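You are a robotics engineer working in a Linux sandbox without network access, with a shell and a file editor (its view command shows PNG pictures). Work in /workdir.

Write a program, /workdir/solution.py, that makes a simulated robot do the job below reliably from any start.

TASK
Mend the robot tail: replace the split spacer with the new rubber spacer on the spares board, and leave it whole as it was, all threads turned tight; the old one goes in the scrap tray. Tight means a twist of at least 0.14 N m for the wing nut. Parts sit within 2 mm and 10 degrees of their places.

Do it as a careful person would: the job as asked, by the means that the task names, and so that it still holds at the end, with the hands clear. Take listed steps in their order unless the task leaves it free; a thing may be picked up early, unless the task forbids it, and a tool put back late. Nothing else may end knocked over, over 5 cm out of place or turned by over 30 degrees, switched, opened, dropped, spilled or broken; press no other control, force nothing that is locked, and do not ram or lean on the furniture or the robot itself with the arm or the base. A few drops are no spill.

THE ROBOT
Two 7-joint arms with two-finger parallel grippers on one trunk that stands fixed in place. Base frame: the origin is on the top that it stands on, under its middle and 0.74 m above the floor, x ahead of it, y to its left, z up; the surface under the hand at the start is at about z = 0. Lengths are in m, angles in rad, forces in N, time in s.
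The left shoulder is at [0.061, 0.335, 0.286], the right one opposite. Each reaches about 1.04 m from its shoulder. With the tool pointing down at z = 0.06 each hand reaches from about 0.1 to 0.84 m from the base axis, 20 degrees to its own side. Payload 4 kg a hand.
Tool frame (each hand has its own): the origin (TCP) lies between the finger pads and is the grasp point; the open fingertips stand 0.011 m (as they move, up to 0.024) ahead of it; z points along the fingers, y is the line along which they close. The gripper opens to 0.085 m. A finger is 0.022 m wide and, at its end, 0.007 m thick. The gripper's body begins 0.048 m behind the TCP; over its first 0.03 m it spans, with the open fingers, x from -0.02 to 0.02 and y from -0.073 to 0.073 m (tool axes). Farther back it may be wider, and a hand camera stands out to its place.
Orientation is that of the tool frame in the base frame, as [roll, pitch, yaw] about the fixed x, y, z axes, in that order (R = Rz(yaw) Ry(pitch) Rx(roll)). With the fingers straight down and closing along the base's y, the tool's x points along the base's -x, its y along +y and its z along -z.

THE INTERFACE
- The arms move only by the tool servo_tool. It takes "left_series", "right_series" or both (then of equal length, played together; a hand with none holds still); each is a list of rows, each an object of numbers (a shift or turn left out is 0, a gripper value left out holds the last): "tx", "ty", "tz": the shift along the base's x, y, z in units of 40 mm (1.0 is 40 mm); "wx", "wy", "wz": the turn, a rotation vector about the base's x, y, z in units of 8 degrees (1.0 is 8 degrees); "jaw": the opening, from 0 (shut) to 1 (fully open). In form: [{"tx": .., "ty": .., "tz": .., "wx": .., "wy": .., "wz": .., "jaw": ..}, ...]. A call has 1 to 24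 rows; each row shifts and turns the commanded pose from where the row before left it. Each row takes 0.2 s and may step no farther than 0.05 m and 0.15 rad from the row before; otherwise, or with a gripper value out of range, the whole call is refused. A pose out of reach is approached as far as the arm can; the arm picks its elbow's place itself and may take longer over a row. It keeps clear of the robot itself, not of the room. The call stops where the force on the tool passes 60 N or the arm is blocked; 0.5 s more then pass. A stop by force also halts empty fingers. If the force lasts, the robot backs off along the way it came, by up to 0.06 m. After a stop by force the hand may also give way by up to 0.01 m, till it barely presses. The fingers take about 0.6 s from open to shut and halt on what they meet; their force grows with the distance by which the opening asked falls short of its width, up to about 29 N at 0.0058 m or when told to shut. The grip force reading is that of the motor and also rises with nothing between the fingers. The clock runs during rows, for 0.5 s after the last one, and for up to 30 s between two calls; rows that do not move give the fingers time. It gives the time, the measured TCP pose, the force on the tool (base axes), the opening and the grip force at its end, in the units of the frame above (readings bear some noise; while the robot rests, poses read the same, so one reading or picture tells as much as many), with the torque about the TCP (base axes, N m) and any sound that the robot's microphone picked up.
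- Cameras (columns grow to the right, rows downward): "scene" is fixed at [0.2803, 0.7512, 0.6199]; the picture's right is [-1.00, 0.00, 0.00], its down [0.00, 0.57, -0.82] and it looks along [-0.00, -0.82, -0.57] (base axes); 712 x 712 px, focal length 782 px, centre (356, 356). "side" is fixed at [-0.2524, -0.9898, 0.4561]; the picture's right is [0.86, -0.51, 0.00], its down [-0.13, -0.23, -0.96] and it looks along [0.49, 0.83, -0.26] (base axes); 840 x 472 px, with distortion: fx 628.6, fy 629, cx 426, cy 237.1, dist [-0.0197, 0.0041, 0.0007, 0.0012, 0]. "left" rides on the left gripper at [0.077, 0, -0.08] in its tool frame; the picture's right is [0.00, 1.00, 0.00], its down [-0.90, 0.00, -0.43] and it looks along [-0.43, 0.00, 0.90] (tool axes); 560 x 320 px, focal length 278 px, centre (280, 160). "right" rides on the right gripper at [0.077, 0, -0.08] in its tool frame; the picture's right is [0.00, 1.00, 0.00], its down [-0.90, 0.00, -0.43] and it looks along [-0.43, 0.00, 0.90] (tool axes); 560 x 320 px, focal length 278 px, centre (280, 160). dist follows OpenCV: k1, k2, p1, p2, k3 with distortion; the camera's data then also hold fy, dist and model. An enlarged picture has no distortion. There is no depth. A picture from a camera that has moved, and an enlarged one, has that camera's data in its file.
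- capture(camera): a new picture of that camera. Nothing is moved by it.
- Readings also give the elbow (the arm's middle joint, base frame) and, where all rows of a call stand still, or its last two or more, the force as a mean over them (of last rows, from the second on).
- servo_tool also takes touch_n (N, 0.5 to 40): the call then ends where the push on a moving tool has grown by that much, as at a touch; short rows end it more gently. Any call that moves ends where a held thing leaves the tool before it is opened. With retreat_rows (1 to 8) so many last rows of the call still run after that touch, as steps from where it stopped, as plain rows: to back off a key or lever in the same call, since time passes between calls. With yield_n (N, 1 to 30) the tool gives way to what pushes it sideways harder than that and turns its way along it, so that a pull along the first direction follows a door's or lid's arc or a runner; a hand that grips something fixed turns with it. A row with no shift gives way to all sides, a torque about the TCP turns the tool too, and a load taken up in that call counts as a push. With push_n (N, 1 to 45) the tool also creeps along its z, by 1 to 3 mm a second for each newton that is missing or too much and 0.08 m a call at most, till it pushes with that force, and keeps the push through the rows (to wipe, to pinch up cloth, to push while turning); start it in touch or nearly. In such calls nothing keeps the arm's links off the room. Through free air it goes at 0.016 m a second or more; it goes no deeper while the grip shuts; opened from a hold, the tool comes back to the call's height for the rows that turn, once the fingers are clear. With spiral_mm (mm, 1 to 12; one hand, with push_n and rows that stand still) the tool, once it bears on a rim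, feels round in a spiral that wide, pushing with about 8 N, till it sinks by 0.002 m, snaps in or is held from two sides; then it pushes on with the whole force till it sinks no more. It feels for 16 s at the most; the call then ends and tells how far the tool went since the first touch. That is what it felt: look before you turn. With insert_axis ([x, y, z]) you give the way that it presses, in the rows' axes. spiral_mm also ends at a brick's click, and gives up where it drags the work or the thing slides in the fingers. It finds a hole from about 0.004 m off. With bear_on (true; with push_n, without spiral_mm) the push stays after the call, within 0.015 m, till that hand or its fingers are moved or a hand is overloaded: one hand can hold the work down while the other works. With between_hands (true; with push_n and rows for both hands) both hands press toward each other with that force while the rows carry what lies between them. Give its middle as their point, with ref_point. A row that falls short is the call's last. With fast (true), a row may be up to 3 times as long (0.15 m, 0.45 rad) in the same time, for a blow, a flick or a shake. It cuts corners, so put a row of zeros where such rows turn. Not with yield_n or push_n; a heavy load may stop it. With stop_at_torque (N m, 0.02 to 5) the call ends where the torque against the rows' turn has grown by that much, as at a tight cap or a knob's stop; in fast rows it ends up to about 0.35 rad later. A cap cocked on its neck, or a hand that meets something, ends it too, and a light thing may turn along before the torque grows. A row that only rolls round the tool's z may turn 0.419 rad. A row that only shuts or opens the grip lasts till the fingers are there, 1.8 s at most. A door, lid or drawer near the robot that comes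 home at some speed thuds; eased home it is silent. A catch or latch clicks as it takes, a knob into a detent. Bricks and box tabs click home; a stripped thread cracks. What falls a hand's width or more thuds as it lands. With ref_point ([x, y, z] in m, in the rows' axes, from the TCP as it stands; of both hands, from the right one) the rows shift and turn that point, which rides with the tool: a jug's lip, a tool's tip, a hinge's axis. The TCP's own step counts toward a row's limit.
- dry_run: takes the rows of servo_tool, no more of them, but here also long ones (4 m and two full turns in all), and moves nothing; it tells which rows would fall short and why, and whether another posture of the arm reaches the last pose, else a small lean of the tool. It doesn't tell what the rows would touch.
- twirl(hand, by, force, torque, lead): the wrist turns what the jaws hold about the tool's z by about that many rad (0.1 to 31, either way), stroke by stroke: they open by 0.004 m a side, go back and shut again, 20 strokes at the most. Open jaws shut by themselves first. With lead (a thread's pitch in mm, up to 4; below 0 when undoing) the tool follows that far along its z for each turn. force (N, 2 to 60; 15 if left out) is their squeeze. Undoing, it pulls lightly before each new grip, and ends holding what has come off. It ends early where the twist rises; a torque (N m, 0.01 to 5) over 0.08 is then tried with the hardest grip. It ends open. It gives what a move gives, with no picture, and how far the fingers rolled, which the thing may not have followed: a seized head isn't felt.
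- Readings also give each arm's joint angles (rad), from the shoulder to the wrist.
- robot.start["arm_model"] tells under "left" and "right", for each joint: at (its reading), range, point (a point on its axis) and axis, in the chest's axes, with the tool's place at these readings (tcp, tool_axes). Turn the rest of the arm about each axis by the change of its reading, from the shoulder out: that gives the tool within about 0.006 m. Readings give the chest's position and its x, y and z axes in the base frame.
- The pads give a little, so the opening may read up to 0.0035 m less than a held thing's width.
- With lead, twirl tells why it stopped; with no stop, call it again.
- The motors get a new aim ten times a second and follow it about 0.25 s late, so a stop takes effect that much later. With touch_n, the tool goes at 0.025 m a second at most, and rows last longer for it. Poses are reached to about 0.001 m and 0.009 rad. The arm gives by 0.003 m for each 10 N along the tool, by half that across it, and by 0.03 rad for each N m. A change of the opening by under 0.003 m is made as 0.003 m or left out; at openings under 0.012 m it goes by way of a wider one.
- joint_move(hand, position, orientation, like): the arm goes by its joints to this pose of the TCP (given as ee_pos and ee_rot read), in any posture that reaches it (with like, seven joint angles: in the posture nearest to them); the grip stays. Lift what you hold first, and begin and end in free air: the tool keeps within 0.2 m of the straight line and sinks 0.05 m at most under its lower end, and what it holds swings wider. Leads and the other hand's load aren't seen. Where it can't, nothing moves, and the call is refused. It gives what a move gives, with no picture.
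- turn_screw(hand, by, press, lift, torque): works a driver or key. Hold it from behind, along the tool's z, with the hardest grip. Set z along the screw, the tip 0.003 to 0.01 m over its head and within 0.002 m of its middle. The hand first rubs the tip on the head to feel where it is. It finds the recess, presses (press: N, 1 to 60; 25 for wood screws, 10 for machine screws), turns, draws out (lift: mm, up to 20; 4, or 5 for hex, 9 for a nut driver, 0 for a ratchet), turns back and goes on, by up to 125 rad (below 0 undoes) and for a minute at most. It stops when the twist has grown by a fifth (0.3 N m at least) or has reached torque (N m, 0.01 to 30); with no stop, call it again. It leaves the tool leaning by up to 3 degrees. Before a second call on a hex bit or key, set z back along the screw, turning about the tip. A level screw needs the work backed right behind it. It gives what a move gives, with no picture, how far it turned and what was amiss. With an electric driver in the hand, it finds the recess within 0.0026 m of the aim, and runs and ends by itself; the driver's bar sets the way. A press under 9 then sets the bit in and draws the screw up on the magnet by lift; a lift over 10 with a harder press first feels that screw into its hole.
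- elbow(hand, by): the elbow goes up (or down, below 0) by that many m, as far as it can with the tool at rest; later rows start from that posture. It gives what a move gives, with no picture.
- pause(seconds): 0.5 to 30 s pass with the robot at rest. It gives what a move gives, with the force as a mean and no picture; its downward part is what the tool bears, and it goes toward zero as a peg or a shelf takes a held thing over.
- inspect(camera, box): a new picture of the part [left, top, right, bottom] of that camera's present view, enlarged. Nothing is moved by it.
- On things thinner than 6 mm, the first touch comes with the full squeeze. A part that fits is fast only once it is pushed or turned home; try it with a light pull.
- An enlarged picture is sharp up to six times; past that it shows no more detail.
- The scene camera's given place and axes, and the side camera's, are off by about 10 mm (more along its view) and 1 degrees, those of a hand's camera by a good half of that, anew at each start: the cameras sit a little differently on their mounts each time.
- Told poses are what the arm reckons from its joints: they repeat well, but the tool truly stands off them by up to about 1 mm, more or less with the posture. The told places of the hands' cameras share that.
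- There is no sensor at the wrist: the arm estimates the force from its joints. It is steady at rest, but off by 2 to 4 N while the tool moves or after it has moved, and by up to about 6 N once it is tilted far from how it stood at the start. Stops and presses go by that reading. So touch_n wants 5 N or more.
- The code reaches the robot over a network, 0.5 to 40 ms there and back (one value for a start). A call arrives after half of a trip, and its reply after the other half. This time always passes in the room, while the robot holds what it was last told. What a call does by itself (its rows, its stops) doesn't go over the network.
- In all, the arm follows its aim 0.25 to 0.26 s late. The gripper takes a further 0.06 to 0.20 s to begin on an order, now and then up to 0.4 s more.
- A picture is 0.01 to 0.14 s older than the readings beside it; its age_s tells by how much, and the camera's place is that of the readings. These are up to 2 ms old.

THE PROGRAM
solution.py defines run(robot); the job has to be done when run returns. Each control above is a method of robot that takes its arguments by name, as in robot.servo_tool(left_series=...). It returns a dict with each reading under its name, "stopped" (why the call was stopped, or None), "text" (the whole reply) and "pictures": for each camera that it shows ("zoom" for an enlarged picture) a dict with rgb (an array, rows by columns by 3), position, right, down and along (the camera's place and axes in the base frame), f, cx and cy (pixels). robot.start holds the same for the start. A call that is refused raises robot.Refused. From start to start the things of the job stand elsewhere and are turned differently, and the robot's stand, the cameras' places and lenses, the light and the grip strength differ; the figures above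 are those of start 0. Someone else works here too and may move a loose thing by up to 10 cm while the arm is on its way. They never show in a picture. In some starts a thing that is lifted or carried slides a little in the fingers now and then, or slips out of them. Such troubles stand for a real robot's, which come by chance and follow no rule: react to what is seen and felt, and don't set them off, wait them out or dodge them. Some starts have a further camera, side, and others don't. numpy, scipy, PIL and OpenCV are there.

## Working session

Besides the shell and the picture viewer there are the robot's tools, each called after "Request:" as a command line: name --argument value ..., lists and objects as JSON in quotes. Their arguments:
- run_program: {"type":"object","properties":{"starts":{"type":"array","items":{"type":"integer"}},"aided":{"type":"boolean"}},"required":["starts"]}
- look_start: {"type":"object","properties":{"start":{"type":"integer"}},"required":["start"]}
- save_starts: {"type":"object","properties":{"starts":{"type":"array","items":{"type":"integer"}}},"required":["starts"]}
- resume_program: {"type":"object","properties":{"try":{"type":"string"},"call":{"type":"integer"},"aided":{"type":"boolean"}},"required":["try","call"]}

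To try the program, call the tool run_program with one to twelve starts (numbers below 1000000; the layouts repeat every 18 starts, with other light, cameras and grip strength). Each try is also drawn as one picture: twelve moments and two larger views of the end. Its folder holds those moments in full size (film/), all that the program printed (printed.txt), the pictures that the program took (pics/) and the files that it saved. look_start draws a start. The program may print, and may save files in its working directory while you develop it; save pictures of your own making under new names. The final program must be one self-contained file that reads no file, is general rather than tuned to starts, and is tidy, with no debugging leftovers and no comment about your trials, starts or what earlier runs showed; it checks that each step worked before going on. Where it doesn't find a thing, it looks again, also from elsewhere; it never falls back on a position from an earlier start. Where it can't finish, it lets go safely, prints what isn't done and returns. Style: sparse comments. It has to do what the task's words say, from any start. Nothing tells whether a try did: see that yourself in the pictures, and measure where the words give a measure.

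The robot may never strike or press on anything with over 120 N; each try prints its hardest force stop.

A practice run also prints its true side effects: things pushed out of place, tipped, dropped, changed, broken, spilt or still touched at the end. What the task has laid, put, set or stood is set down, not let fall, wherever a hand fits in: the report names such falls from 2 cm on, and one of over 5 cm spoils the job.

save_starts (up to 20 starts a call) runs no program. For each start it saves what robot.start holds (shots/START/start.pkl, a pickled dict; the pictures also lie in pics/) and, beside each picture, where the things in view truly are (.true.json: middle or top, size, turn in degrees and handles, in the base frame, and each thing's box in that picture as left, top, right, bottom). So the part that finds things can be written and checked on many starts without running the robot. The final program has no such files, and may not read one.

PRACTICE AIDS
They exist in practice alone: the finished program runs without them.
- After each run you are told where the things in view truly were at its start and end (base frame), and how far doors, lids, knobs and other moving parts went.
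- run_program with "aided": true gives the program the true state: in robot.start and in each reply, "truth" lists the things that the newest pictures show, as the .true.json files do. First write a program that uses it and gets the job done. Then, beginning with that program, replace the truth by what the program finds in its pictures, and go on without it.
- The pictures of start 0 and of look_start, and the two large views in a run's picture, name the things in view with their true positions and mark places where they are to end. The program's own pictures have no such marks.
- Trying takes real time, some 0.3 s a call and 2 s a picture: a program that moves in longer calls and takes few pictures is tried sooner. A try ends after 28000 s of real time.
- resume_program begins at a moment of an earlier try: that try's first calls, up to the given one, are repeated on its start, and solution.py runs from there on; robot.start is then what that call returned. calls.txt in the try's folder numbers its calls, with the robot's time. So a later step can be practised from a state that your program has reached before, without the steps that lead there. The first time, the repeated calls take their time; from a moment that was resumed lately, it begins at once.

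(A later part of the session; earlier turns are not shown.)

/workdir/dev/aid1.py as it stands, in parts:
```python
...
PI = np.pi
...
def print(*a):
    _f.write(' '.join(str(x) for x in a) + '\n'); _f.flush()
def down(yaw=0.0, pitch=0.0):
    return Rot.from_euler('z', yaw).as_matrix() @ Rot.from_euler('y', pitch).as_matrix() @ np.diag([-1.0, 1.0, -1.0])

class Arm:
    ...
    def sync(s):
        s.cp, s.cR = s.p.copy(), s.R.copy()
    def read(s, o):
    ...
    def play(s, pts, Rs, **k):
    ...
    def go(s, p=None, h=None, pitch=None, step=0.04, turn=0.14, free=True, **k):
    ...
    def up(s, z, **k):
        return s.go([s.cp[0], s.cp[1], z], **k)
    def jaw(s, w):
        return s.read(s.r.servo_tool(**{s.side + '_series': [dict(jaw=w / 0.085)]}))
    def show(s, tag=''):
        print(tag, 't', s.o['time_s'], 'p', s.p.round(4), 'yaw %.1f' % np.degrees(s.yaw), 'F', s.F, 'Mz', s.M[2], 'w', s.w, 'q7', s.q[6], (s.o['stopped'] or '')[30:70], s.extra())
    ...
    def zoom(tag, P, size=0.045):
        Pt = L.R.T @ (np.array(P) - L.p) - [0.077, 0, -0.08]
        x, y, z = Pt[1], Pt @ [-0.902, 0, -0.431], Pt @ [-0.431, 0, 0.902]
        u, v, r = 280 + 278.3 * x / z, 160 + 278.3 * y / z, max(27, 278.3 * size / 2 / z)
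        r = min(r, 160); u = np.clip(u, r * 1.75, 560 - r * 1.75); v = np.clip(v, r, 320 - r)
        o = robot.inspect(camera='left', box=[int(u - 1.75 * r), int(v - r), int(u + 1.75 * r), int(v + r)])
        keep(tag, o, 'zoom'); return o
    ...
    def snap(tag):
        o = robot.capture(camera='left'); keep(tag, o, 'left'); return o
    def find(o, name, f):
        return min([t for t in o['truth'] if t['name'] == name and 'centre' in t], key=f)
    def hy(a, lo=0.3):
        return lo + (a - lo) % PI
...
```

```bash
cd /workdir; python3 - <<'E'
s=open('dev/aid1.py').read()
s=s[:s.index("    try:\n")]
s+='''    o = robot.start
    st = find(o, 'tail stand', lambda t: 0); c = np.array(st['centre'][:2]); phi = np.radians(st['yaw'])
    mode = {-106: 'A', -72: 'B', -152: 'C', -127: 'D', -9: 'E', -114: 'F'}[int(st['yaw'])]
    def T(*names):
        o = robot.capture(camera='left')
        print('      ', [(t['name'], t['centre'], t['yaw'], t['tilt']) for t in o['truth'] if t['name'] in names and 'centre' in t])
    def torque(n=6):
        m = []
        for i in range(n): L.read(robot.pause(seconds=0.5)); m.append(L.M[2])
        return np.round(m, 2).tolist()
    def grab(xy, z, w, h, hover=0.24):
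        L.go(np.r_[xy, hover], h); L.jaw(w + 0.016); L.go(np.r_[xy, z], step=0.02); L.jaw(0); L.show('grab')
    def lay(xy, off, w, h=None):
        L.up(0.19 + off, step=0.015); L.go(np.r_[xy, 0.19 + off], h); L.up(off + 0.008); L.up(off - 0.004, step=0.003, touch_n=6); L.show('laid'); p = L.p.copy()
        L.jaw(w + 0.016); L.up(0.24); return p
    try:
        R.go([0.28, -0.62, 0.42], -0.4 if R.q[6] > 0 else 0.0)
        az = np.arctan2(c[1] - 0.33, c[0] - 0.06); hn = az + 1.2
        h = hy(phi + PI / 2, hn)
        grab(c, 0.192, 0.018, h)
        if mode == 'D':
            d = robot.dry_run(left_series=[dict(tx=-1.0, ty=5), dict(tz=-4), dict(tx=30)]); print(d)
            d = robot.dry_run(left_series=[dict(tz=1)]); print(d)
            g = L.cp.copy()
            for dx, dy in ((0, 0), (0.001, 0), (0, 0.0018), (0.0026, 0)):
                L.go(np.r_[L.cp[:2], 0.21], step=0.01); L.show('pulled'); L.go(g + [dx, dy, 0.015]); L.show('off %s %s' % (dx, dy))
                for z in (0.009, 0.007, 0.005, 0.003, 0.001, -0.001, -0.003, -0.005):
                    L.go(g + [dx, dy, z], free=False); L.show('   %s' % z)
                    if z in (0.005, -0.001, -0.005): T('tail tip', 'tail stand')
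                    if L.F[2] > 22: break
            return
        ptip = lay(c + [-0.02, -0.13] if mode != 'E' else c + [-0.1, 0.1], 0.025, 0.018)
        grab(c, 0.174, 0.034, h); print(torque())
        if mode == 'F':
            L.read(robot.twirl(hand='left', by=3.0, lead=1.0, force=25, torque=0.2)); L.show('twirl'); T('wing nut', 'tail stand')
            L.read(robot.twirl(hand='left', by=3.0, lead=1.0, force=25, torque=0.3)); L.show('twirl'); T('wing nut', 'tail stand')
            L.read(robot.twirl(hand='left', by=3.0, lead=1.0, force=25, torque=0.6)); L.show('twirl'); T('wing nut', 'tail stand')
            return
        L.go(h=h + PI / 2, free=False); print(torque(3)); T('wing nut', 'tail stand')
        if mode == 'A':
            for tq in (0.2, 0.25):
                L.read(robot.twirl(hand='left', by=4.0, lead=1.0, force=25, torque=tq)); L.sync(); L.h = az + PI - L.q[6]; L.h = L.yaw; L.show('twirl'); T('wing nut', 'tail stand')
                L.jaw(0); L.show('shut'); print(torque(3))
                for a in (2, 2, 2, 2, 4, 4):
                    L.go(h=L.h + np.radians(a), free=False); L.show('back'); print(torque(3)); T('wing nut')
                L.go(h=L.h + 1.0, free=False)
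            L.go(h=L.h - 2.0, free=False, turn=0.05, stop_at_torque=0.2); L.show('stop_at'); print(torque(3)); T('wing nut', 'tail stand')
            return
        if mode == 'B':
            for a in (40, 20, 10, 5, 0, -3, -6, -10, -15, -20, -30, -45):
                L.go(h=h + np.radians(a), free=False); L.show('at %d' % a); print(torque(4)); T('wing nut', 'tail stand')
            return
        L.jaw(0.05); L.up(0.215); L.go(h=h); L.jaw(0)
        ex, ey = np.array([np.cos(h), np.sin(h), 0]), np.array([-np.sin(h), np.cos(h), 0])
        at = lambda t: np.array([c[0], c[1], 0.178 + min(0.005, 0.001 * (t - PI / 2) / 2 / PI)]) + ex * 0.0245 * np.cos(t) + ey * 0.0215 * np.sin(t)
        p = at(PI / 2); L.go([p[0], p[1], 0.215]); L.go(p)
        ts = PI / 2 + np.arange(1, 12 * 7 + 1) * PI / 6
        L.play([at(t) for t in ts], [L.cR] * len(ts)); L.up(0.24); L.jaw(0.05)
        o = zoom('nut', np.r_[c, 0.16]); T('wing nut', 'tail stand')
        nut = find(o, 'wing nut', lambda t: 0); h = hy(np.radians(nut['yaw']) + PI / 2, hn)
        grab(c, 0.180, 0.034, h); g = L.cp.copy()
        if mode == 'C':
            lay(c + [-0.1, 0.1], 0.025, 0.034)
            grab(c, 0.133, 0.038, hy(phi)); lay(c + [-0.12, -0.08], 0.028, 0.038)
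            zoom('old', np.r_[c, 0.13], 0.12)
            th = 0.55; hh = az + PI
            Rt = down(hh, th); p = np.r_[c, 0.101] - Rt @ [-0.003, 0, 0.0195]
            L.go(p + [0, 0, 0.11], hh, th); zoom('old', np.r_[c, 0.101], 0.08); L.jaw(0.047)
            L.go(p + [0, 0, 0.01], step=0.02); L.go(p - [0, 0, 0.004], step=0.003, touch_n=6); L.show('tilted, aim %s' % p.round(4)); L.up(L.p[2] + 0.001)
            L.jaw(0); L.show('old'); zoom('old', np.r_[c, 0.101], 0.06); off = L.p[2] - 0.096
            robot.inspect(camera='scene', box=[200, 150, 500, 450])
            L.up(0.19 + off, step=0.012, touch_n=8); L.show('up'); zoom('old', np.r_[c, 0.195], 0.06); T('split spacer', 'tail stand')
            q = np.array(find(robot.start, 'scrap tray', lambda t: 0)['centre'][:2])
            L.go(L.cp + np.r_[q - c, 0]); L.up(off + 0.016); L.up(off, step=0.003, touch_n=6); L.show('scrap'); L.jaw(0.045); L.up(0.15); snap('tray'); T('split spacer', 'scrap tray')
            return
        for dx, dy in ((0.001, 0), (0, 0.002), (0, 0)):
            L.go(np.r_[L.cp[:2], 0.21], step=0.01); L.show('pulled'); L.go(g + [dx, dy, 0.025]); L.show('off %s %s' % (dx, dy))
            L.go(g + [dx, dy, -0.004], step=0.004, touch_n=6); L.show('down'); T('wing nut', 'tail stand')
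        L.go(np.r_[c, 0.179])
        for i in range(3):
            L.jaw(0.05); L.go(np.r_[c, 0.179 - i * 0.0005], hn + PI + (h - hn) - (PI if h - hn > 1.2 else 0) + (0 if h - hn > 1.2 else 0), turn=0.25); L.jaw(0); L.show('shut'); T('wing nut')
            L.go(np.r_[c, L.cp[2] - 0.001], L.h - (PI if L.h - PI > az + 0.5 else PI / 2), free=False); L.show('do'); T('wing nut', 'tail stand'); h = hy(L.h, hn)
        L.up(L.p[2] + 0.003, free=False); L.show('pull'); T('wing nut')
    finally:
        pickle.dump(log, open('log.pkl', 'wb'))
'''
open('dev/aid2.py','w').write(s)
E
cp dev/aid2.py solution.py; python3 -c "
import json,glob
for s in (9,0,14,12,10,5):
    print(s,set(t['name'] for f in glob.glob(f'shots/{s}/pics/*.true.json') for t in json.load(open(f))['things'])>={'tail stand'})"
```

```text
9 True
0 True
14 True
12 True
10 True
5 True
```

Request:
run_program --starts '[9,0,14,12,10,5]' --aided true

```text
start 9: the program ran to its end; ended at 148 s after 106 calls; force stops 0; side effects: tail nut is still touched; picture: runs/011_start9/film.png
truly, at the start (base frame, m): tail stand middle [0.402, -0.01, 0.088], turned -106.0 degrees; tail segment middle [0.4, -0.017, 0.036], turned -106.0 degrees; rubber spacer middle [0.402, -0.01, 0.049], turned -106.0 degrees; tail segment middle [0.4, -0.017, 0.062], turned -106.0 degrees; rubber spacer middle [0.402, -0.01, 0.075], turned -106.0 degrees; tail segment middle [0.4, -0.017, 0.088], turned -106.0 degrees; rubber spacer middle [0.357, 0.238, 0.013], turned -18.0 degrees; tail segment middle [0.4, -0.017, 0.113], turned -106.0 degrees; rubber spacer middle [0.402, -0.01, 0.126], turned -106.0 degrees; tail segment middle [0.401, -0.017, 0.139], turned -106.0 degrees; wing nut middle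 [0.402, -0.01, 0.157], turned -106.0 degrees; tail tip middle [0.402, -0.01, 0.184], turned -106.0 degrees; split spacer middle [0.402, -0.01, 0.101], turned -106.0 degrees; scrap tray top [0.343, -0.249, 0.004], turned -94.0 degrees; tail leaflet middle [0.584, 0.033, 0.133], turned -89.0 degrees; scrap tray middle [0.343, -0.249, 0.015], turned -94.0 degrees
truly, at the end (base frame, m): tail stand middle [0.403, -0.008, 0.088], turned -112.0 degrees; tail segment middle [0.4, -0.014, 0.036], turned -112.0 degrees; rubber spacer middle [0.402, -0.008, 0.049], turned -111.0 degrees; tail segment middle [0.4, -0.014, 0.062], turned -111.0 degrees; rubber spacer middle [0.402, -0.008, 0.075], turned -111.0 degrees; tail segment middle [0.4, -0.014, 0.088], turned -111.0 degrees; rubber spacer middle [0.357, 0.238, 0.013], turned -18.0 degrees; tail segment middle [0.4, -0.014, 0.113], turned -111.0 degrees; rubber spacer middle [0.402, -0.008, 0.126], turned -111.0 degrees; tail segment middle [0.4, -0.014, 0.139], turned -112.0 degrees; wing nut middle [0.403, -0.008, 0.157], turned -95.0 degrees; tail tip middle [0.382, -0.141, 0.017], turned -106.0 degrees; split spacer middle [0.402, -0.008, 0.101], turned -111.0 degrees; scrap tray top [0.343, -0.249, 0.004], turned -94.0 degrees; tail leaflet middle [0.584, 0.033, 0.133], turned -89.0 degrees; scrap tray middle [0.343, -0.249, 0.015], turned -94.0 degrees

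start 0: the program ran to its end; ended at 105 s after 99 calls; force stops 0; side effects: tail nut is still touched; picture: runs/011_start0/film.png
truly, at the start (base frame, m): tail stand middle [0.342, -0.006, 0.088], turned -72.0 degrees; tail segment middle [0.345, -0.012, 0.036], turned -72.0 degrees; rubber spacer middle [0.342, -0.006, 0.049], turned -72.0 degrees; tail segment middle [0.345, -0.012, 0.062], turned -72.0 degrees; rubber spacer middle [0.342, -0.006, 0.075], turned -72.0 degrees; tail segment middle [0.345, -0.012, 0.088], turned -72.0 degrees; rubber spacer middle [0.309, 0.318, 0.011], turned 131.0 degrees; tail segment middle [0.345, -0.012, 0.113], turned -72.0 degrees; rubber spacer middle [0.342, -0.006, 0.126], turned -72.0 degrees; tail segment middle [0.345, -0.012, 0.139], turned -72.0 degrees; wing nut middle [0.342, -0.006, 0.157], turned -72.0 degrees; tail tip middle [0.342, -0.006, 0.184], turned -72.0 degrees; split spacer middle [0.342, -0.006, 0.101], turned -72.0 degrees; scrap tray top [0.34, -0.218, 0.004], turned -103.0 degrees; scrap tray middle [0.34, -0.218, 0.015], turned -103.0 degrees; tail leaflet middle [0.545, 0.079, 0.133], turned -86.0 degrees
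truly, at the end (base frame, m): tail stand middle [0.342, -0.007, 0.088], turned -71.0 degrees; tail segment middle [0.344, -0.013, 0.036], turned -71.0 degrees; rubber spacer middle [0.342, -0.007, 0.049], turned -71.0 degrees; tail segment middle [0.344, -0.013, 0.062], turned -71.0 degrees; rubber spacer middle [0.342, -0.007, 0.075], turned -71.0 degrees; tail segment middle [0.344, -0.013, 0.088], turned -71.0 degrees; rubber spacer middle [0.309, 0.318, 0.011], turned 131.0 degrees; tail segment middle [0.344, -0.013, 0.113], turned -71.0 degrees; rubber spacer middle [0.342, -0.007, 0.126], turned -71.0 degrees; tail segment middle [0.345, -0.013, 0.139], turned -71.0 degrees; wing nut middle [0.342, -0.007, 0.157], turned -46.0 degrees; tail tip middle [0.322, -0.136, 0.017], turned -72.0 degrees; split spacer middle [0.342, -0.007, 0.101], turned -71.0 degrees; scrap tray top [0.341, -0.227, 0.004], turned -102.0 degrees; tail leaflet middle [0.545, 0.079, 0.133], turned -86.0 degrees; scrap tray middle [0.341, -0.227, 0.015], turned -102.0 degrees

start 14: the program ran to its end; ended at 131 s after 80 calls; force stops 0; side effects: none; picture: runs/011_start14/film.png
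truly, at the start (base frame, m): tail stand middle [0.354, 0.008, 0.088], turned -152.0 degrees; tail segment middle [0.349, 0.005, 0.036], turned -152.0 degrees; rubber spacer middle [0.354, 0.008, 0.049], turned -152.0 degrees; tail segment middle [0.349, 0.005, 0.062], turned -152.0 degrees; rubber spacer middle [0.354, 0.008, 0.075], turned -152.0 degrees; tail segment middle [0.349, 0.005, 0.088], turned -152.0 degrees; rubber spacer middle [0.315, 0.329, 0.011], turned 52.0 degrees; tail segment middle [0.349, 0.005, 0.113], turned -152.0 degrees; rubber spacer middle [0.354, 0.008, 0.126], turned -152.0 degrees; tail segment middle [0.349, 0.004, 0.139], turned -152.0 degrees; wing nut middle [0.354, 0.008, 0.157], turned -152.0 degrees; tail tip middle [0.354, 0.008, 0.184], turned -152.0 degrees; split spacer middle [0.354, 0.008, 0.101], turned -152.0 degrees; scrap tray top [0.323, -0.197, 0.004], turned -69.0 degrees; tail leaflet middle [0.565, -0.02, 0.133], turned -93.0 degrees; scrap tray middle [0.323, -0.197, 0.015], turned -69.0 degrees
truly, at the end (base frame, m): tail stand middle [0.354, 0.008, 0.088], turned -152.0 degrees; tail segment middle [0.349, 0.005, 0.036], turned -152.0 degrees; rubber spacer middle [0.354, 0.008, 0.049], turned -152.0 degrees; tail segment middle [0.349, 0.005, 0.062], turned -152.0 degrees; rubber spacer middle [0.355, 0.008, 0.075], turned -152.0 degrees; tail segment middle [0.349, 0.004, 0.088], turned -152.0 degrees; rubber spacer middle [0.315, 0.329, 0.011], turned 52.0 degrees; tail segment middle [0.228, -0.075, 0.008], turned -152.0 degrees; rubber spacer middle [0.234, -0.072, 0.021], turned -153.0 degrees; tail segment middle [0.228, -0.075, 0.034], turned -153.0 degrees; wing nut middle [0.254, 0.107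, 0.008], turned -109.0 degrees; tail tip middle [0.335, -0.127, 0.017], turned -153.0 degrees; split spacer middle [0.323, -0.198, 0.009], turned -153.0 degrees; scrap tray top [0.323, -0.203, 0.004], turned -68.0 degrees; scrap tray middle [0.323, -0.203, 0.015], turned -68.0 degrees; tail leaflet middle [0.565, -0.02, 0.133], turned -93.0 degrees

start 12: the program ran to its end; ended at 54 s after 59 calls; force stops 0; side effects: tail tip is still touched; picture: runs/011_start12/film.png
truly, at the start (base frame, m): tail stand middle [0.276, 0.035, 0.088], turned -127.0 degrees; tail segment middle [0.272, 0.03, 0.036], turned -127.0 degrees; rubber spacer middle [0.276, 0.035, 0.049], turned -127.0 degrees; tail segment middle [0.272, 0.03, 0.062], turned -127.0 degrees; rubber spacer middle [0.276, 0.035, 0.075], turned -127.0 degrees; tail segment middle [0.272, 0.03, 0.088], turned -127.0 degrees; rubber spacer middle [0.3, 0.294, 0.013], turned -78.0 degrees; tail segment middle [0.272, 0.03, 0.113], turned -127.0 degrees; rubber spacer middle [0.276, 0.035, 0.126], turned -127.0 degrees; tail segment middle [0.272, 0.03, 0.139], turned -127.0 degrees; wing nut middle [0.276, 0.035, 0.157], turned -127.0 degrees; tail tip middle [0.276, 0.035, 0.184], turned -127.0 degrees; split spacer middle [0.276, 0.035, 0.101], turned -127.0 degrees; scrap tray top [0.346, -0.18, 0.004], turned -56.0 degrees; tail leaflet middle [0.481, 0.132, 0.133], turned -90.0 degrees; scrap tray middle [0.346, -0.18, 0.015], turned -56.0 degrees
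truly, at the end (base frame, m): tail stand middle [0.276, 0.035, 0.088], turned -127.0 degrees; tail segment middle [0.273, 0.03, 0.036], turned -127.0 degrees; rubber spacer middle [0.276, 0.035, 0.049], turned -127.0 degrees; tail segment middle [0.273, 0.03, 0.062], turned -127.0 degrees; rubber spacer middle [0.276, 0.035, 0.075], turned -127.0 degrees; tail segment middle [0.273, 0.03, 0.088], turned -127.0 degrees; rubber spacer middle [0.3, 0.294, 0.013], turned -78.0 degrees; tail segment middle [0.273, 0.03, 0.113], turned -127.0 degrees; rubber spacer middle [0.276, 0.035, 0.126], turned -127.0 degrees; tail segment middle [0.273, 0.03, 0.139], turned -127.0 degrees; wing nut middle [0.276, 0.035, 0.157], turned -127.0 degrees; tail tip middle [0.279, 0.033, 0.189], turned -126.0 degrees; split spacer middle [0.276, 0.035, 0.101], turned -127.0 degrees; scrap tray top [0.346, -0.18, 0.004], turned -56.0 degrees; tail leaflet middle [0.481, 0.132, 0.133], turned -90.0 degrees; scrap tray middle [0.346, -0.18, 0.015], turned -56.0 degrees

start 10: the program ran to its end; ended at 124 s after 79 calls; force stops 0; side effects: tail nut is still touched; picture: runs/011_start10/film.png
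truly, at the start (base frame, m): tail stand middle [0.358, -0.045, 0.088], turned -9.0 degrees; tail segment middle [0.365, -0.046, 0.036], turned -9.0 degrees; rubber spacer middle [0.358, -0.045, 0.049], turned -9.0 degrees; tail segment middle [0.365, -0.046, 0.062], turned -9.0 degrees; rubber spacer middle [0.358, -0.045, 0.075], turned -9.0 degrees; tail segment middle [0.365, -0.046, 0.088], turned -9.0 degrees; rubber spacer middle [0.392, 0.264, 0.012], turned 129.0 degrees; tail segment middle [0.365, -0.046, 0.113], turned -9.0 degrees; rubber spacer middle [0.358, -0.045, 0.126], turned -9.0 degrees; tail segment middle [0.365, -0.045, 0.139], turned -9.0 degrees; wing nut middle [0.358, -0.045, 0.157], turned -9.0 degrees; tail tip middle [0.358, -0.045, 0.184], turned -9.0 degrees; split spacer middle [0.358, -0.045, 0.101], turned -9.0 degrees; scrap tray top [0.357, -0.261, 0.004], turned -109.0 degrees; scrap tray middle [0.357, -0.261, 0.015], turned -109.0 degrees; tail leaflet middle [0.569, -0.005, 0.133], turned -86.0 degrees
truly, at the end (base frame, m): tail stand middle [0.358, -0.044, 0.089], turned -10.0 degrees; tail segment middle [0.365, -0.044, 0.036], turned -10.0 degrees; rubber spacer middle [0.358, -0.043, 0.049], turned -10.0 degrees; tail segment middle [0.365, -0.044, 0.062], turned -10.0 degrees; rubber spacer middle [0.358, -0.043, 0.075], turned -10.0 degrees; tail segment middle [0.365, -0.044, 0.088], turned -10.0 degrees; rubber spacer middle [0.392, 0.264, 0.012], turned 129.0 degrees; tail segment middle [0.365, -0.044, 0.114], turned -10.0 degrees; rubber spacer middle [0.358, -0.043, 0.127], turned -10.0 degrees; tail segment middle [0.365, -0.044, 0.14], turned -10.0 degrees; wing nut middle [0.358, -0.044, 0.162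], turned -50.0 degrees; tail tip middle [0.258, 0.055, 0.017], turned -9.0 degrees; split spacer middle [0.358, -0.043, 0.101], turned -10.0 degrees; scrap tray top [0.357, -0.261, 0.004], turned -109.0 degrees; tail leaflet middle [0.569, -0.005, 0.133], turned -86.0 degrees; scrap tray middle [0.357, -0.261, 0.015], turned -109.0 degrees

start 5: the program ran to its end; ended at 89 s after 27 calls; force stops 0; side effects: none; picture: runs/011_start5/film.png
truly, at the start (base frame, m): tail stand middle [0.27, -0.021, 0.088], turned -114.0 degrees; tail segment middle [0.267, -0.027, 0.036], turned -114.0 degrees; rubber spacer middle [0.27, -0.021, 0.049], turned -114.0 degrees; tail segment middle [0.267, -0.027, 0.062], turned -114.0 degrees; rubber spacer middle [0.27, -0.021, 0.075], turned -114.0 degrees; tail segment middle [0.267, -0.027, 0.088], turned -114.0 degrees; rubber spacer middle [0.337, 0.286, 0.013], turned 116.0 degrees; tail segment middle [0.267, -0.027, 0.113], turned -114.0 degrees; rubber spacer middle [0.27, -0.021, 0.126], turned -114.0 degrees; tail segment middle [0.268, -0.027, 0.139], turned -114.0 degrees; wing nut middle [0.27, -0.021, 0.157], turned -114.0 degrees; tail tip middle [0.27, -0.021, 0.184], turned -114.0 degrees; split spacer middle [0.27, -0.021, 0.101], turned -114.0 degrees; scrap tray top [0.27, -0.215, 0.004], turned -97.0 degrees; tail leaflet middle [0.494, -0.015, 0.133], turned -87.0 degrees; spares board middle [0.296, 0.276, 0.004], turned -73.0 degrees
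truly, at the end (base frame, m): tail stand middle [0.272, -0.021, 0.088], turned 124.0 degrees; tail segment middle [0.269, -0.016, 0.036], turned 124.0 degrees; rubber spacer middle [0.273, -0.021, 0.049], turned 124.0 degrees; tail segment middle [0.269, -0.016, 0.062], turned 124.0 degrees; rubber spacer middle [0.273, -0.021, 0.075], turned 124.0 degrees; tail segment middle [0.269, -0.016, 0.088], turned 124.0 degrees; rubber spacer middle [0.337, 0.286, 0.013], turned 116.0 degrees; tail segment middle [0.269, -0.016, 0.113], turned 124.0 degrees; rubber spacer middle [0.273, -0.021, 0.126], turned 123.0 degrees; tail segment middle [0.269, -0.016, 0.139], turned 124.0 degrees; wing nut middle [0.272, -0.021, 0.157], turned 124.0 degrees; tail tip middle [0.227, -0.127, 0.009], turned 175.0 degrees; split spacer middle [0.273, -0.021, 0.101], turned 124.0 degrees; scrap tray top [0.271, -0.223, 0.004], turned -96.0 degrees; tail leaflet middle [0.494, -0.015, 0.133], turned -87.0 degrees; scrap tray middle [0.271, -0.223, 0.015], turned -96.0 degrees
```

```bash
cd /workdir; for s in 9 0 5; do echo == $s; cat runs/011_start$s/out.txt | sed 's/t [0-9.]* p \[[^]]*\]//' | cut -c1-260; done
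```

```text
== 9
grab  yaw 164.1 F [ 0.1 -2.7  1.3] Mz 0.06 w 0.018 q7 -0.456  
laid  yaw 164.1 F [-0.9 -0.8  2.2] Mz -0.01 w 0.018 q7 -0.646 the force on the tool changed by as much 
grab  yaw 163.7 F [-0.5 -2.1  1.3] Mz -0.02 w 0.0341 q7 -0.468  
[-0.03, -0.03, -0.02, -0.01, -0.02, -0.02]
[0.06, 0.06, 0.06]
       [('tail stand', [0.402, -0.01, 0.088], -106.0, 0), ('wing nut', [0.402, -0.01, 0.157], -16.0, 0)]
twirl  yaw 170.4 F [1.1 0.5 0.8] Mz 0.0 w 0.0509 q7 -0.565  the torque asked for fingers rolled: 1.239 | strokes: 3 | stopped: the twist at the wrist rose to the torque asked for
       [('tail stand', [0.402, -0.01, 0.088], -106.0, 0), ('wing nut', [0.402, -0.01, 0.157], -101.0, 0)]
shut  yaw 170.4 F [1.  0.3 1.1] Mz 0.01 w 0.0341 q7 -0.565  
[0.0, 0.0, 0.01]
back  yaw 171.8 F [-0.3 -0.1  0.6] Mz -0.22 w 0.0341 q7 -0.59  
[-0.17, -0.09, -0.07]
       [('wing nut', [0.402, -0.01, 0.157], -99.0, 0)]
back  yaw 174.1 F [ 1.1 -2.   0.7] Mz -0.12 w 0.0341 q7 -0.627  
[-0.07, -0.08, -0.08]
       [('wing nut', [0.402, -0.01, 0.157], -98.0, 0)]
back  yaw 175.7 F [-0.3  0.1  0.8] Mz -0.14 w 0.0341 q7 -0.649  
[-0.14, -0.13, -0.12]
       [('wing nut', [0.402, -0.01, 0.157], -96.0, 0)]
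back  yaw 178.1 F [0.1 0.3 1.5] Mz -0.19 w 0.0341 q7 -0.686  
[-0.17, -0.16, -0.15]
       [('wing nut', [0.402, -0.01, 0.157], -94.0, 0)]
back  yaw 181.8 F [ 0.2 -0.1  0.4] Mz -0.21 w 0.0341 q7 -0.744  
[-0.21, -0.2, -0.21]
       [('wing nut', [0.402, -0.01, 0.157], -91.0, 0)]
back  yaw 186.0 F [-0.7 -1.1  0.8] Mz -0.13 w 0.0341 q7 -0.808  
[-0.13, -0.13, -0.12]
       [('wing nut', [0.402, -0.01, 0.157], -86.0, 0)]
twirl  yaw 112.3 F [-0.6 -2.   0.6] Mz -0.02 w 0.0132 q7 0.298  fingers rolled: 3.334 | strokes: 2 | stopped: the grip shut on nothing
       [('tail stand', [0.403, -0.008, 0.088], -112.0, 0), ('wing nut', [0.403, -0.008, 0.157], -88.0, 0)]
shut  yaw 112.3 F [-0.6 -1.5  0.5] Mz -0.02 w 0.0132 q7 0.298  
[-0.04, -0.03, -0.03]
back  yaw 114.2 F [-0.3 -0.6  0.4] Mz -0.12 w 0.0132 q7 0.271  
[-0.1, -0.09, -0.06]
       [('wing nut', [0.403, -0.008, 0.157], -86.0, 0)]
back  yaw 116.2 F [-0.1 -1.1 -0.6] Mz -0.09 w 0.0132 q7 0.239  
[-0.1, -0.09, -0.09]
       [('wing nut', [0.403, -0.008, 0.157], -84.0, 0)]
back  yaw 118.3 F [ 0.6 -1.8  0.4] Mz -0.04 w 0.0132 q7 0.208  
[-0.02, -0.02, -0.02]
       [('wing nut', [0.403, -0.008, 0.157], -82.0, 0)]
back  yaw 120.1 F [ 1.6 -0.7  1. ] Mz -0.03 w 0.0132 q7 0.18  
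[-0.03, -0.02, -0.03]
       [('wing nut', [0.403, -0.008, 0.157], -80.0, 0)]
back  yaw 124.3 F [ 0.4 -0.7  1.4] Mz -0.06 w 0.0132 q7 0.115  
[-0.06, -0.04, -0.05]
       [('wing nut', [0.403, -0.008, 0.157], -76.0, 0)]
back  yaw 128.3 F [ 0.5 -1.3  1.3] Mz -0.03 w 0.0132 q7 0.054  
[-0.02, -0.02, -0.03]
       [('wing nut', [0.403, -0.008, 0.157], -72.0, 0)]
stop_at  yaw 105.4 F [-0.6 -0.2  1.2] Mz -0.03 w 0.0132 q7 0.387 the torque grew by the amount asked; the 
[-0.03, 0.01, 0.02]
       [('tail stand', [0.403, -0.008, 0.088], -112.0, 0), ('wing nut', [0.403, -0.008, 0.157], -95.0, 0)]
== 0
grab  yaw 197.8 F [0.2 2.1 1.7] Mz 0.12 w 0.018 q7 -1.19  
laid  yaw 197.8 F [1.3 1.8 0.7] Mz -0.11 w 0.018 q7 -1.382 the force on the tool changed by as much 
grab  yaw 198.3 F [ 1.1 -1.  -0.5] Mz 0.02 w 0.034 q7 -1.194  
[0.02, 0.03, 0.02, 0.02, 0.02, 0.02]
[-0.08, -0.08, -0.08]
       [('tail stand', [0.343, -0.006, 0.088], -72.0, 0), ('wing nut', [0.342, -0.006, 0.157], 18.0, 0)]
at 40  yaw 238.5 F [ 0.9  0.5 -0.1] Mz 0.01 w 0.034 q7 -1.808  
[-0.01, -0.01, 0.0, 0.0]
       [('tail stand', [0.343, -0.006, 0.088], -72.0, 0), ('wing nut', [0.343, -0.006, 0.157], -32.0, 0)]
at 20  yaw 218.4 F [1.4 0.7 0.6] Mz 0.21 w 0.034 q7 -1.503  
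[0.19, 0.19, 0.19, 0.18]
       [('tail stand', [0.343, -0.006, 0.088], -72.0, 0), ('wing nut', [0.343, -0.006, 0.157], -52.0, 0)]
at 10  yaw 208.7 F [ 0.1  0.1 -0.5] Mz 0.1 w 0.034 q7 -1.353  
[0.1, 0.07, 0.07, 0.07]
       [('tail stand', [0.343, -0.006, 0.088], -72.0, 0), ('wing nut', [0.343, -0.006, 0.157], -61.0, 0)]
at 5  yaw 203.7 F [1.4 1.6 0.6] Mz 0.27 w 0.034 q7 -1.276  
[0.23, 0.21, 0.22, 0.2]
       [('tail stand', [0.343, -0.006, 0.088], -72.0, 0), ('wing nut', [0.343, -0.006, 0.157], -66.0, 0)]
at 0  yaw 198.6 F [1.3 2.8 2.3] Mz 0.09 w 0.034 q7 -1.196  
[0.11, 0.11, 0.11, 0.09]
       [('tail stand', [0.343, -0.006, 0.088], -72.0, 0), ('wing nut', [0.343, -0.006, 0.157], -71.0, 0)]
at -3  yaw 195.7 F [0.2 1.1 1.3] Mz 0.22 w 0.034 q7 -1.152  
[0.12, 0.07, 0.03, 0.04]
       [('tail stand', [0.343, -0.006, 0.088], -72.0, 0), ('wing nut', [0.343, -0.006, 0.157], -72.0, 0)]
at -6  yaw 192.9 F [0.5 0.6 0.1] Mz 0.36 w 0.034 q7 -1.108  
[0.28, 0.22, 0.22, 0.22]
       [('tail stand', [0.342, -0.006, 0.088], -72.0, 0), ('wing nut', [0.342, -0.006, 0.157], -72.0, 0)]
at -10  yaw 188.7 F [ 0.8  0.9 -0.4] Mz 0.23 w 0.034 q7 -1.044  
[0.14, 0.13, 0.09, 0.02]
       [('tail stand', [0.343, -0.006, 0.088], -72.0, 0), ('wing nut', [0.343, -0.006, 0.157], -72.0, 0)]
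at -15  yaw 183.5 F [0.8 0.1 0.4] Mz 0.04 w 0.034 q7 -0.96  
[-0.01, -0.04, -0.13, -0.14]
       [('tail stand', [0.342, -0.006, 0.088], -72.0, 0), ('wing nut', [0.343, -0.006, 0.157], -72.0, 0)]
at -20  yaw 178.5 F [ 1.3 -1.9 -1.2] Mz -0.02 w 0.0331 q7 -0.887  
[-0.06, -0.17, -0.24, -0.22]
       [('tail stand', [0.342, -0.006, 0.088], -72.0, 0), ('wing nut', [0.342, -0.006, 0.157], -72.0, 0)]
at -30  yaw 168.2 F [ 0.1  3.2 -1. ] Mz -0.13 w 0.0311 q7 -0.73  
[-0.15, -0.21, -0.22, -0.22]
       [('tail stand', [0.342, -0.006, 0.088], -72.0, 0), ('wing nut', [0.343, -0.006, 0.157], -72.0, 0)]
at -45  yaw 153.5 F [-1.3  3.   1.1] Mz -0.14 w 0.0131 q7 -0.504  
[-0.11, -0.11, -0.12, -0.1]
       [('tail stand', [0.342, -0.007, 0.088], -71.0, 0), ('wing nut', [0.342, -0.007, 0.157], -46.0, 0)]
== 5
grab  yaw 156.0 F [ 0.6  0.2 -0.2] Mz 0.13 w 0.018 q7 -0.796  
OFF [ 0.0009 -0.0038  0.0207]  yaw 155.8 F [-2.8  8.8 37.6] Mz -0.13 w 0.018 q7 -1.035  
laid  yaw 155.6 F [0.  3.1 3.2] Mz 0.05 w 0.018 q7 -1.023 the force on the tool changed by as much 
grab  yaw 156.1 F [-1.1  2.1 -0.7] Mz 0.05 w 0.034 q7 -0.798  
[0.05, 0.05, 0.03, 0.04, 0.05, 0.05]
twirl  yaw 154.7 F [ 0.4 -0.8 -2.3] Mz -0.06 w 0.0508 q7 -0.773  the torque asked for fingers rolled: 0.017 | strokes: 2 | stopped: the twist at the wrist rose to the torque asked for
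       [('tail stand', [0.27, -0.021, 0.088], -114.0, 0), ('wing nut', [0.27, -0.021, 0.157], -111.0, 0)]
twirl  yaw -20.1 F [-0.6 -0.2 -1.3] Mz 0.02 w 0.0504 q7 1.869  fingers rolled: 3.002 | strokes: 3
       [('tail stand', [0.272, -0.02, 0.088], -177.0, 0), ('wing nut', [0.272, -0.02, 0.157], -177.0, 0)]
twirl  yaw 288.5 F [-0.4  0.3 -0.6] Mz 0.07 w 0.0403 q7 2.616  fingers rolled: 3.002 | strokes: 2
       [('tail stand', [0.272, -0.021, 0.088], 124.0, 0), ('wing nut', [0.272, -0.021, 0.157], 124.0, 0)]
```

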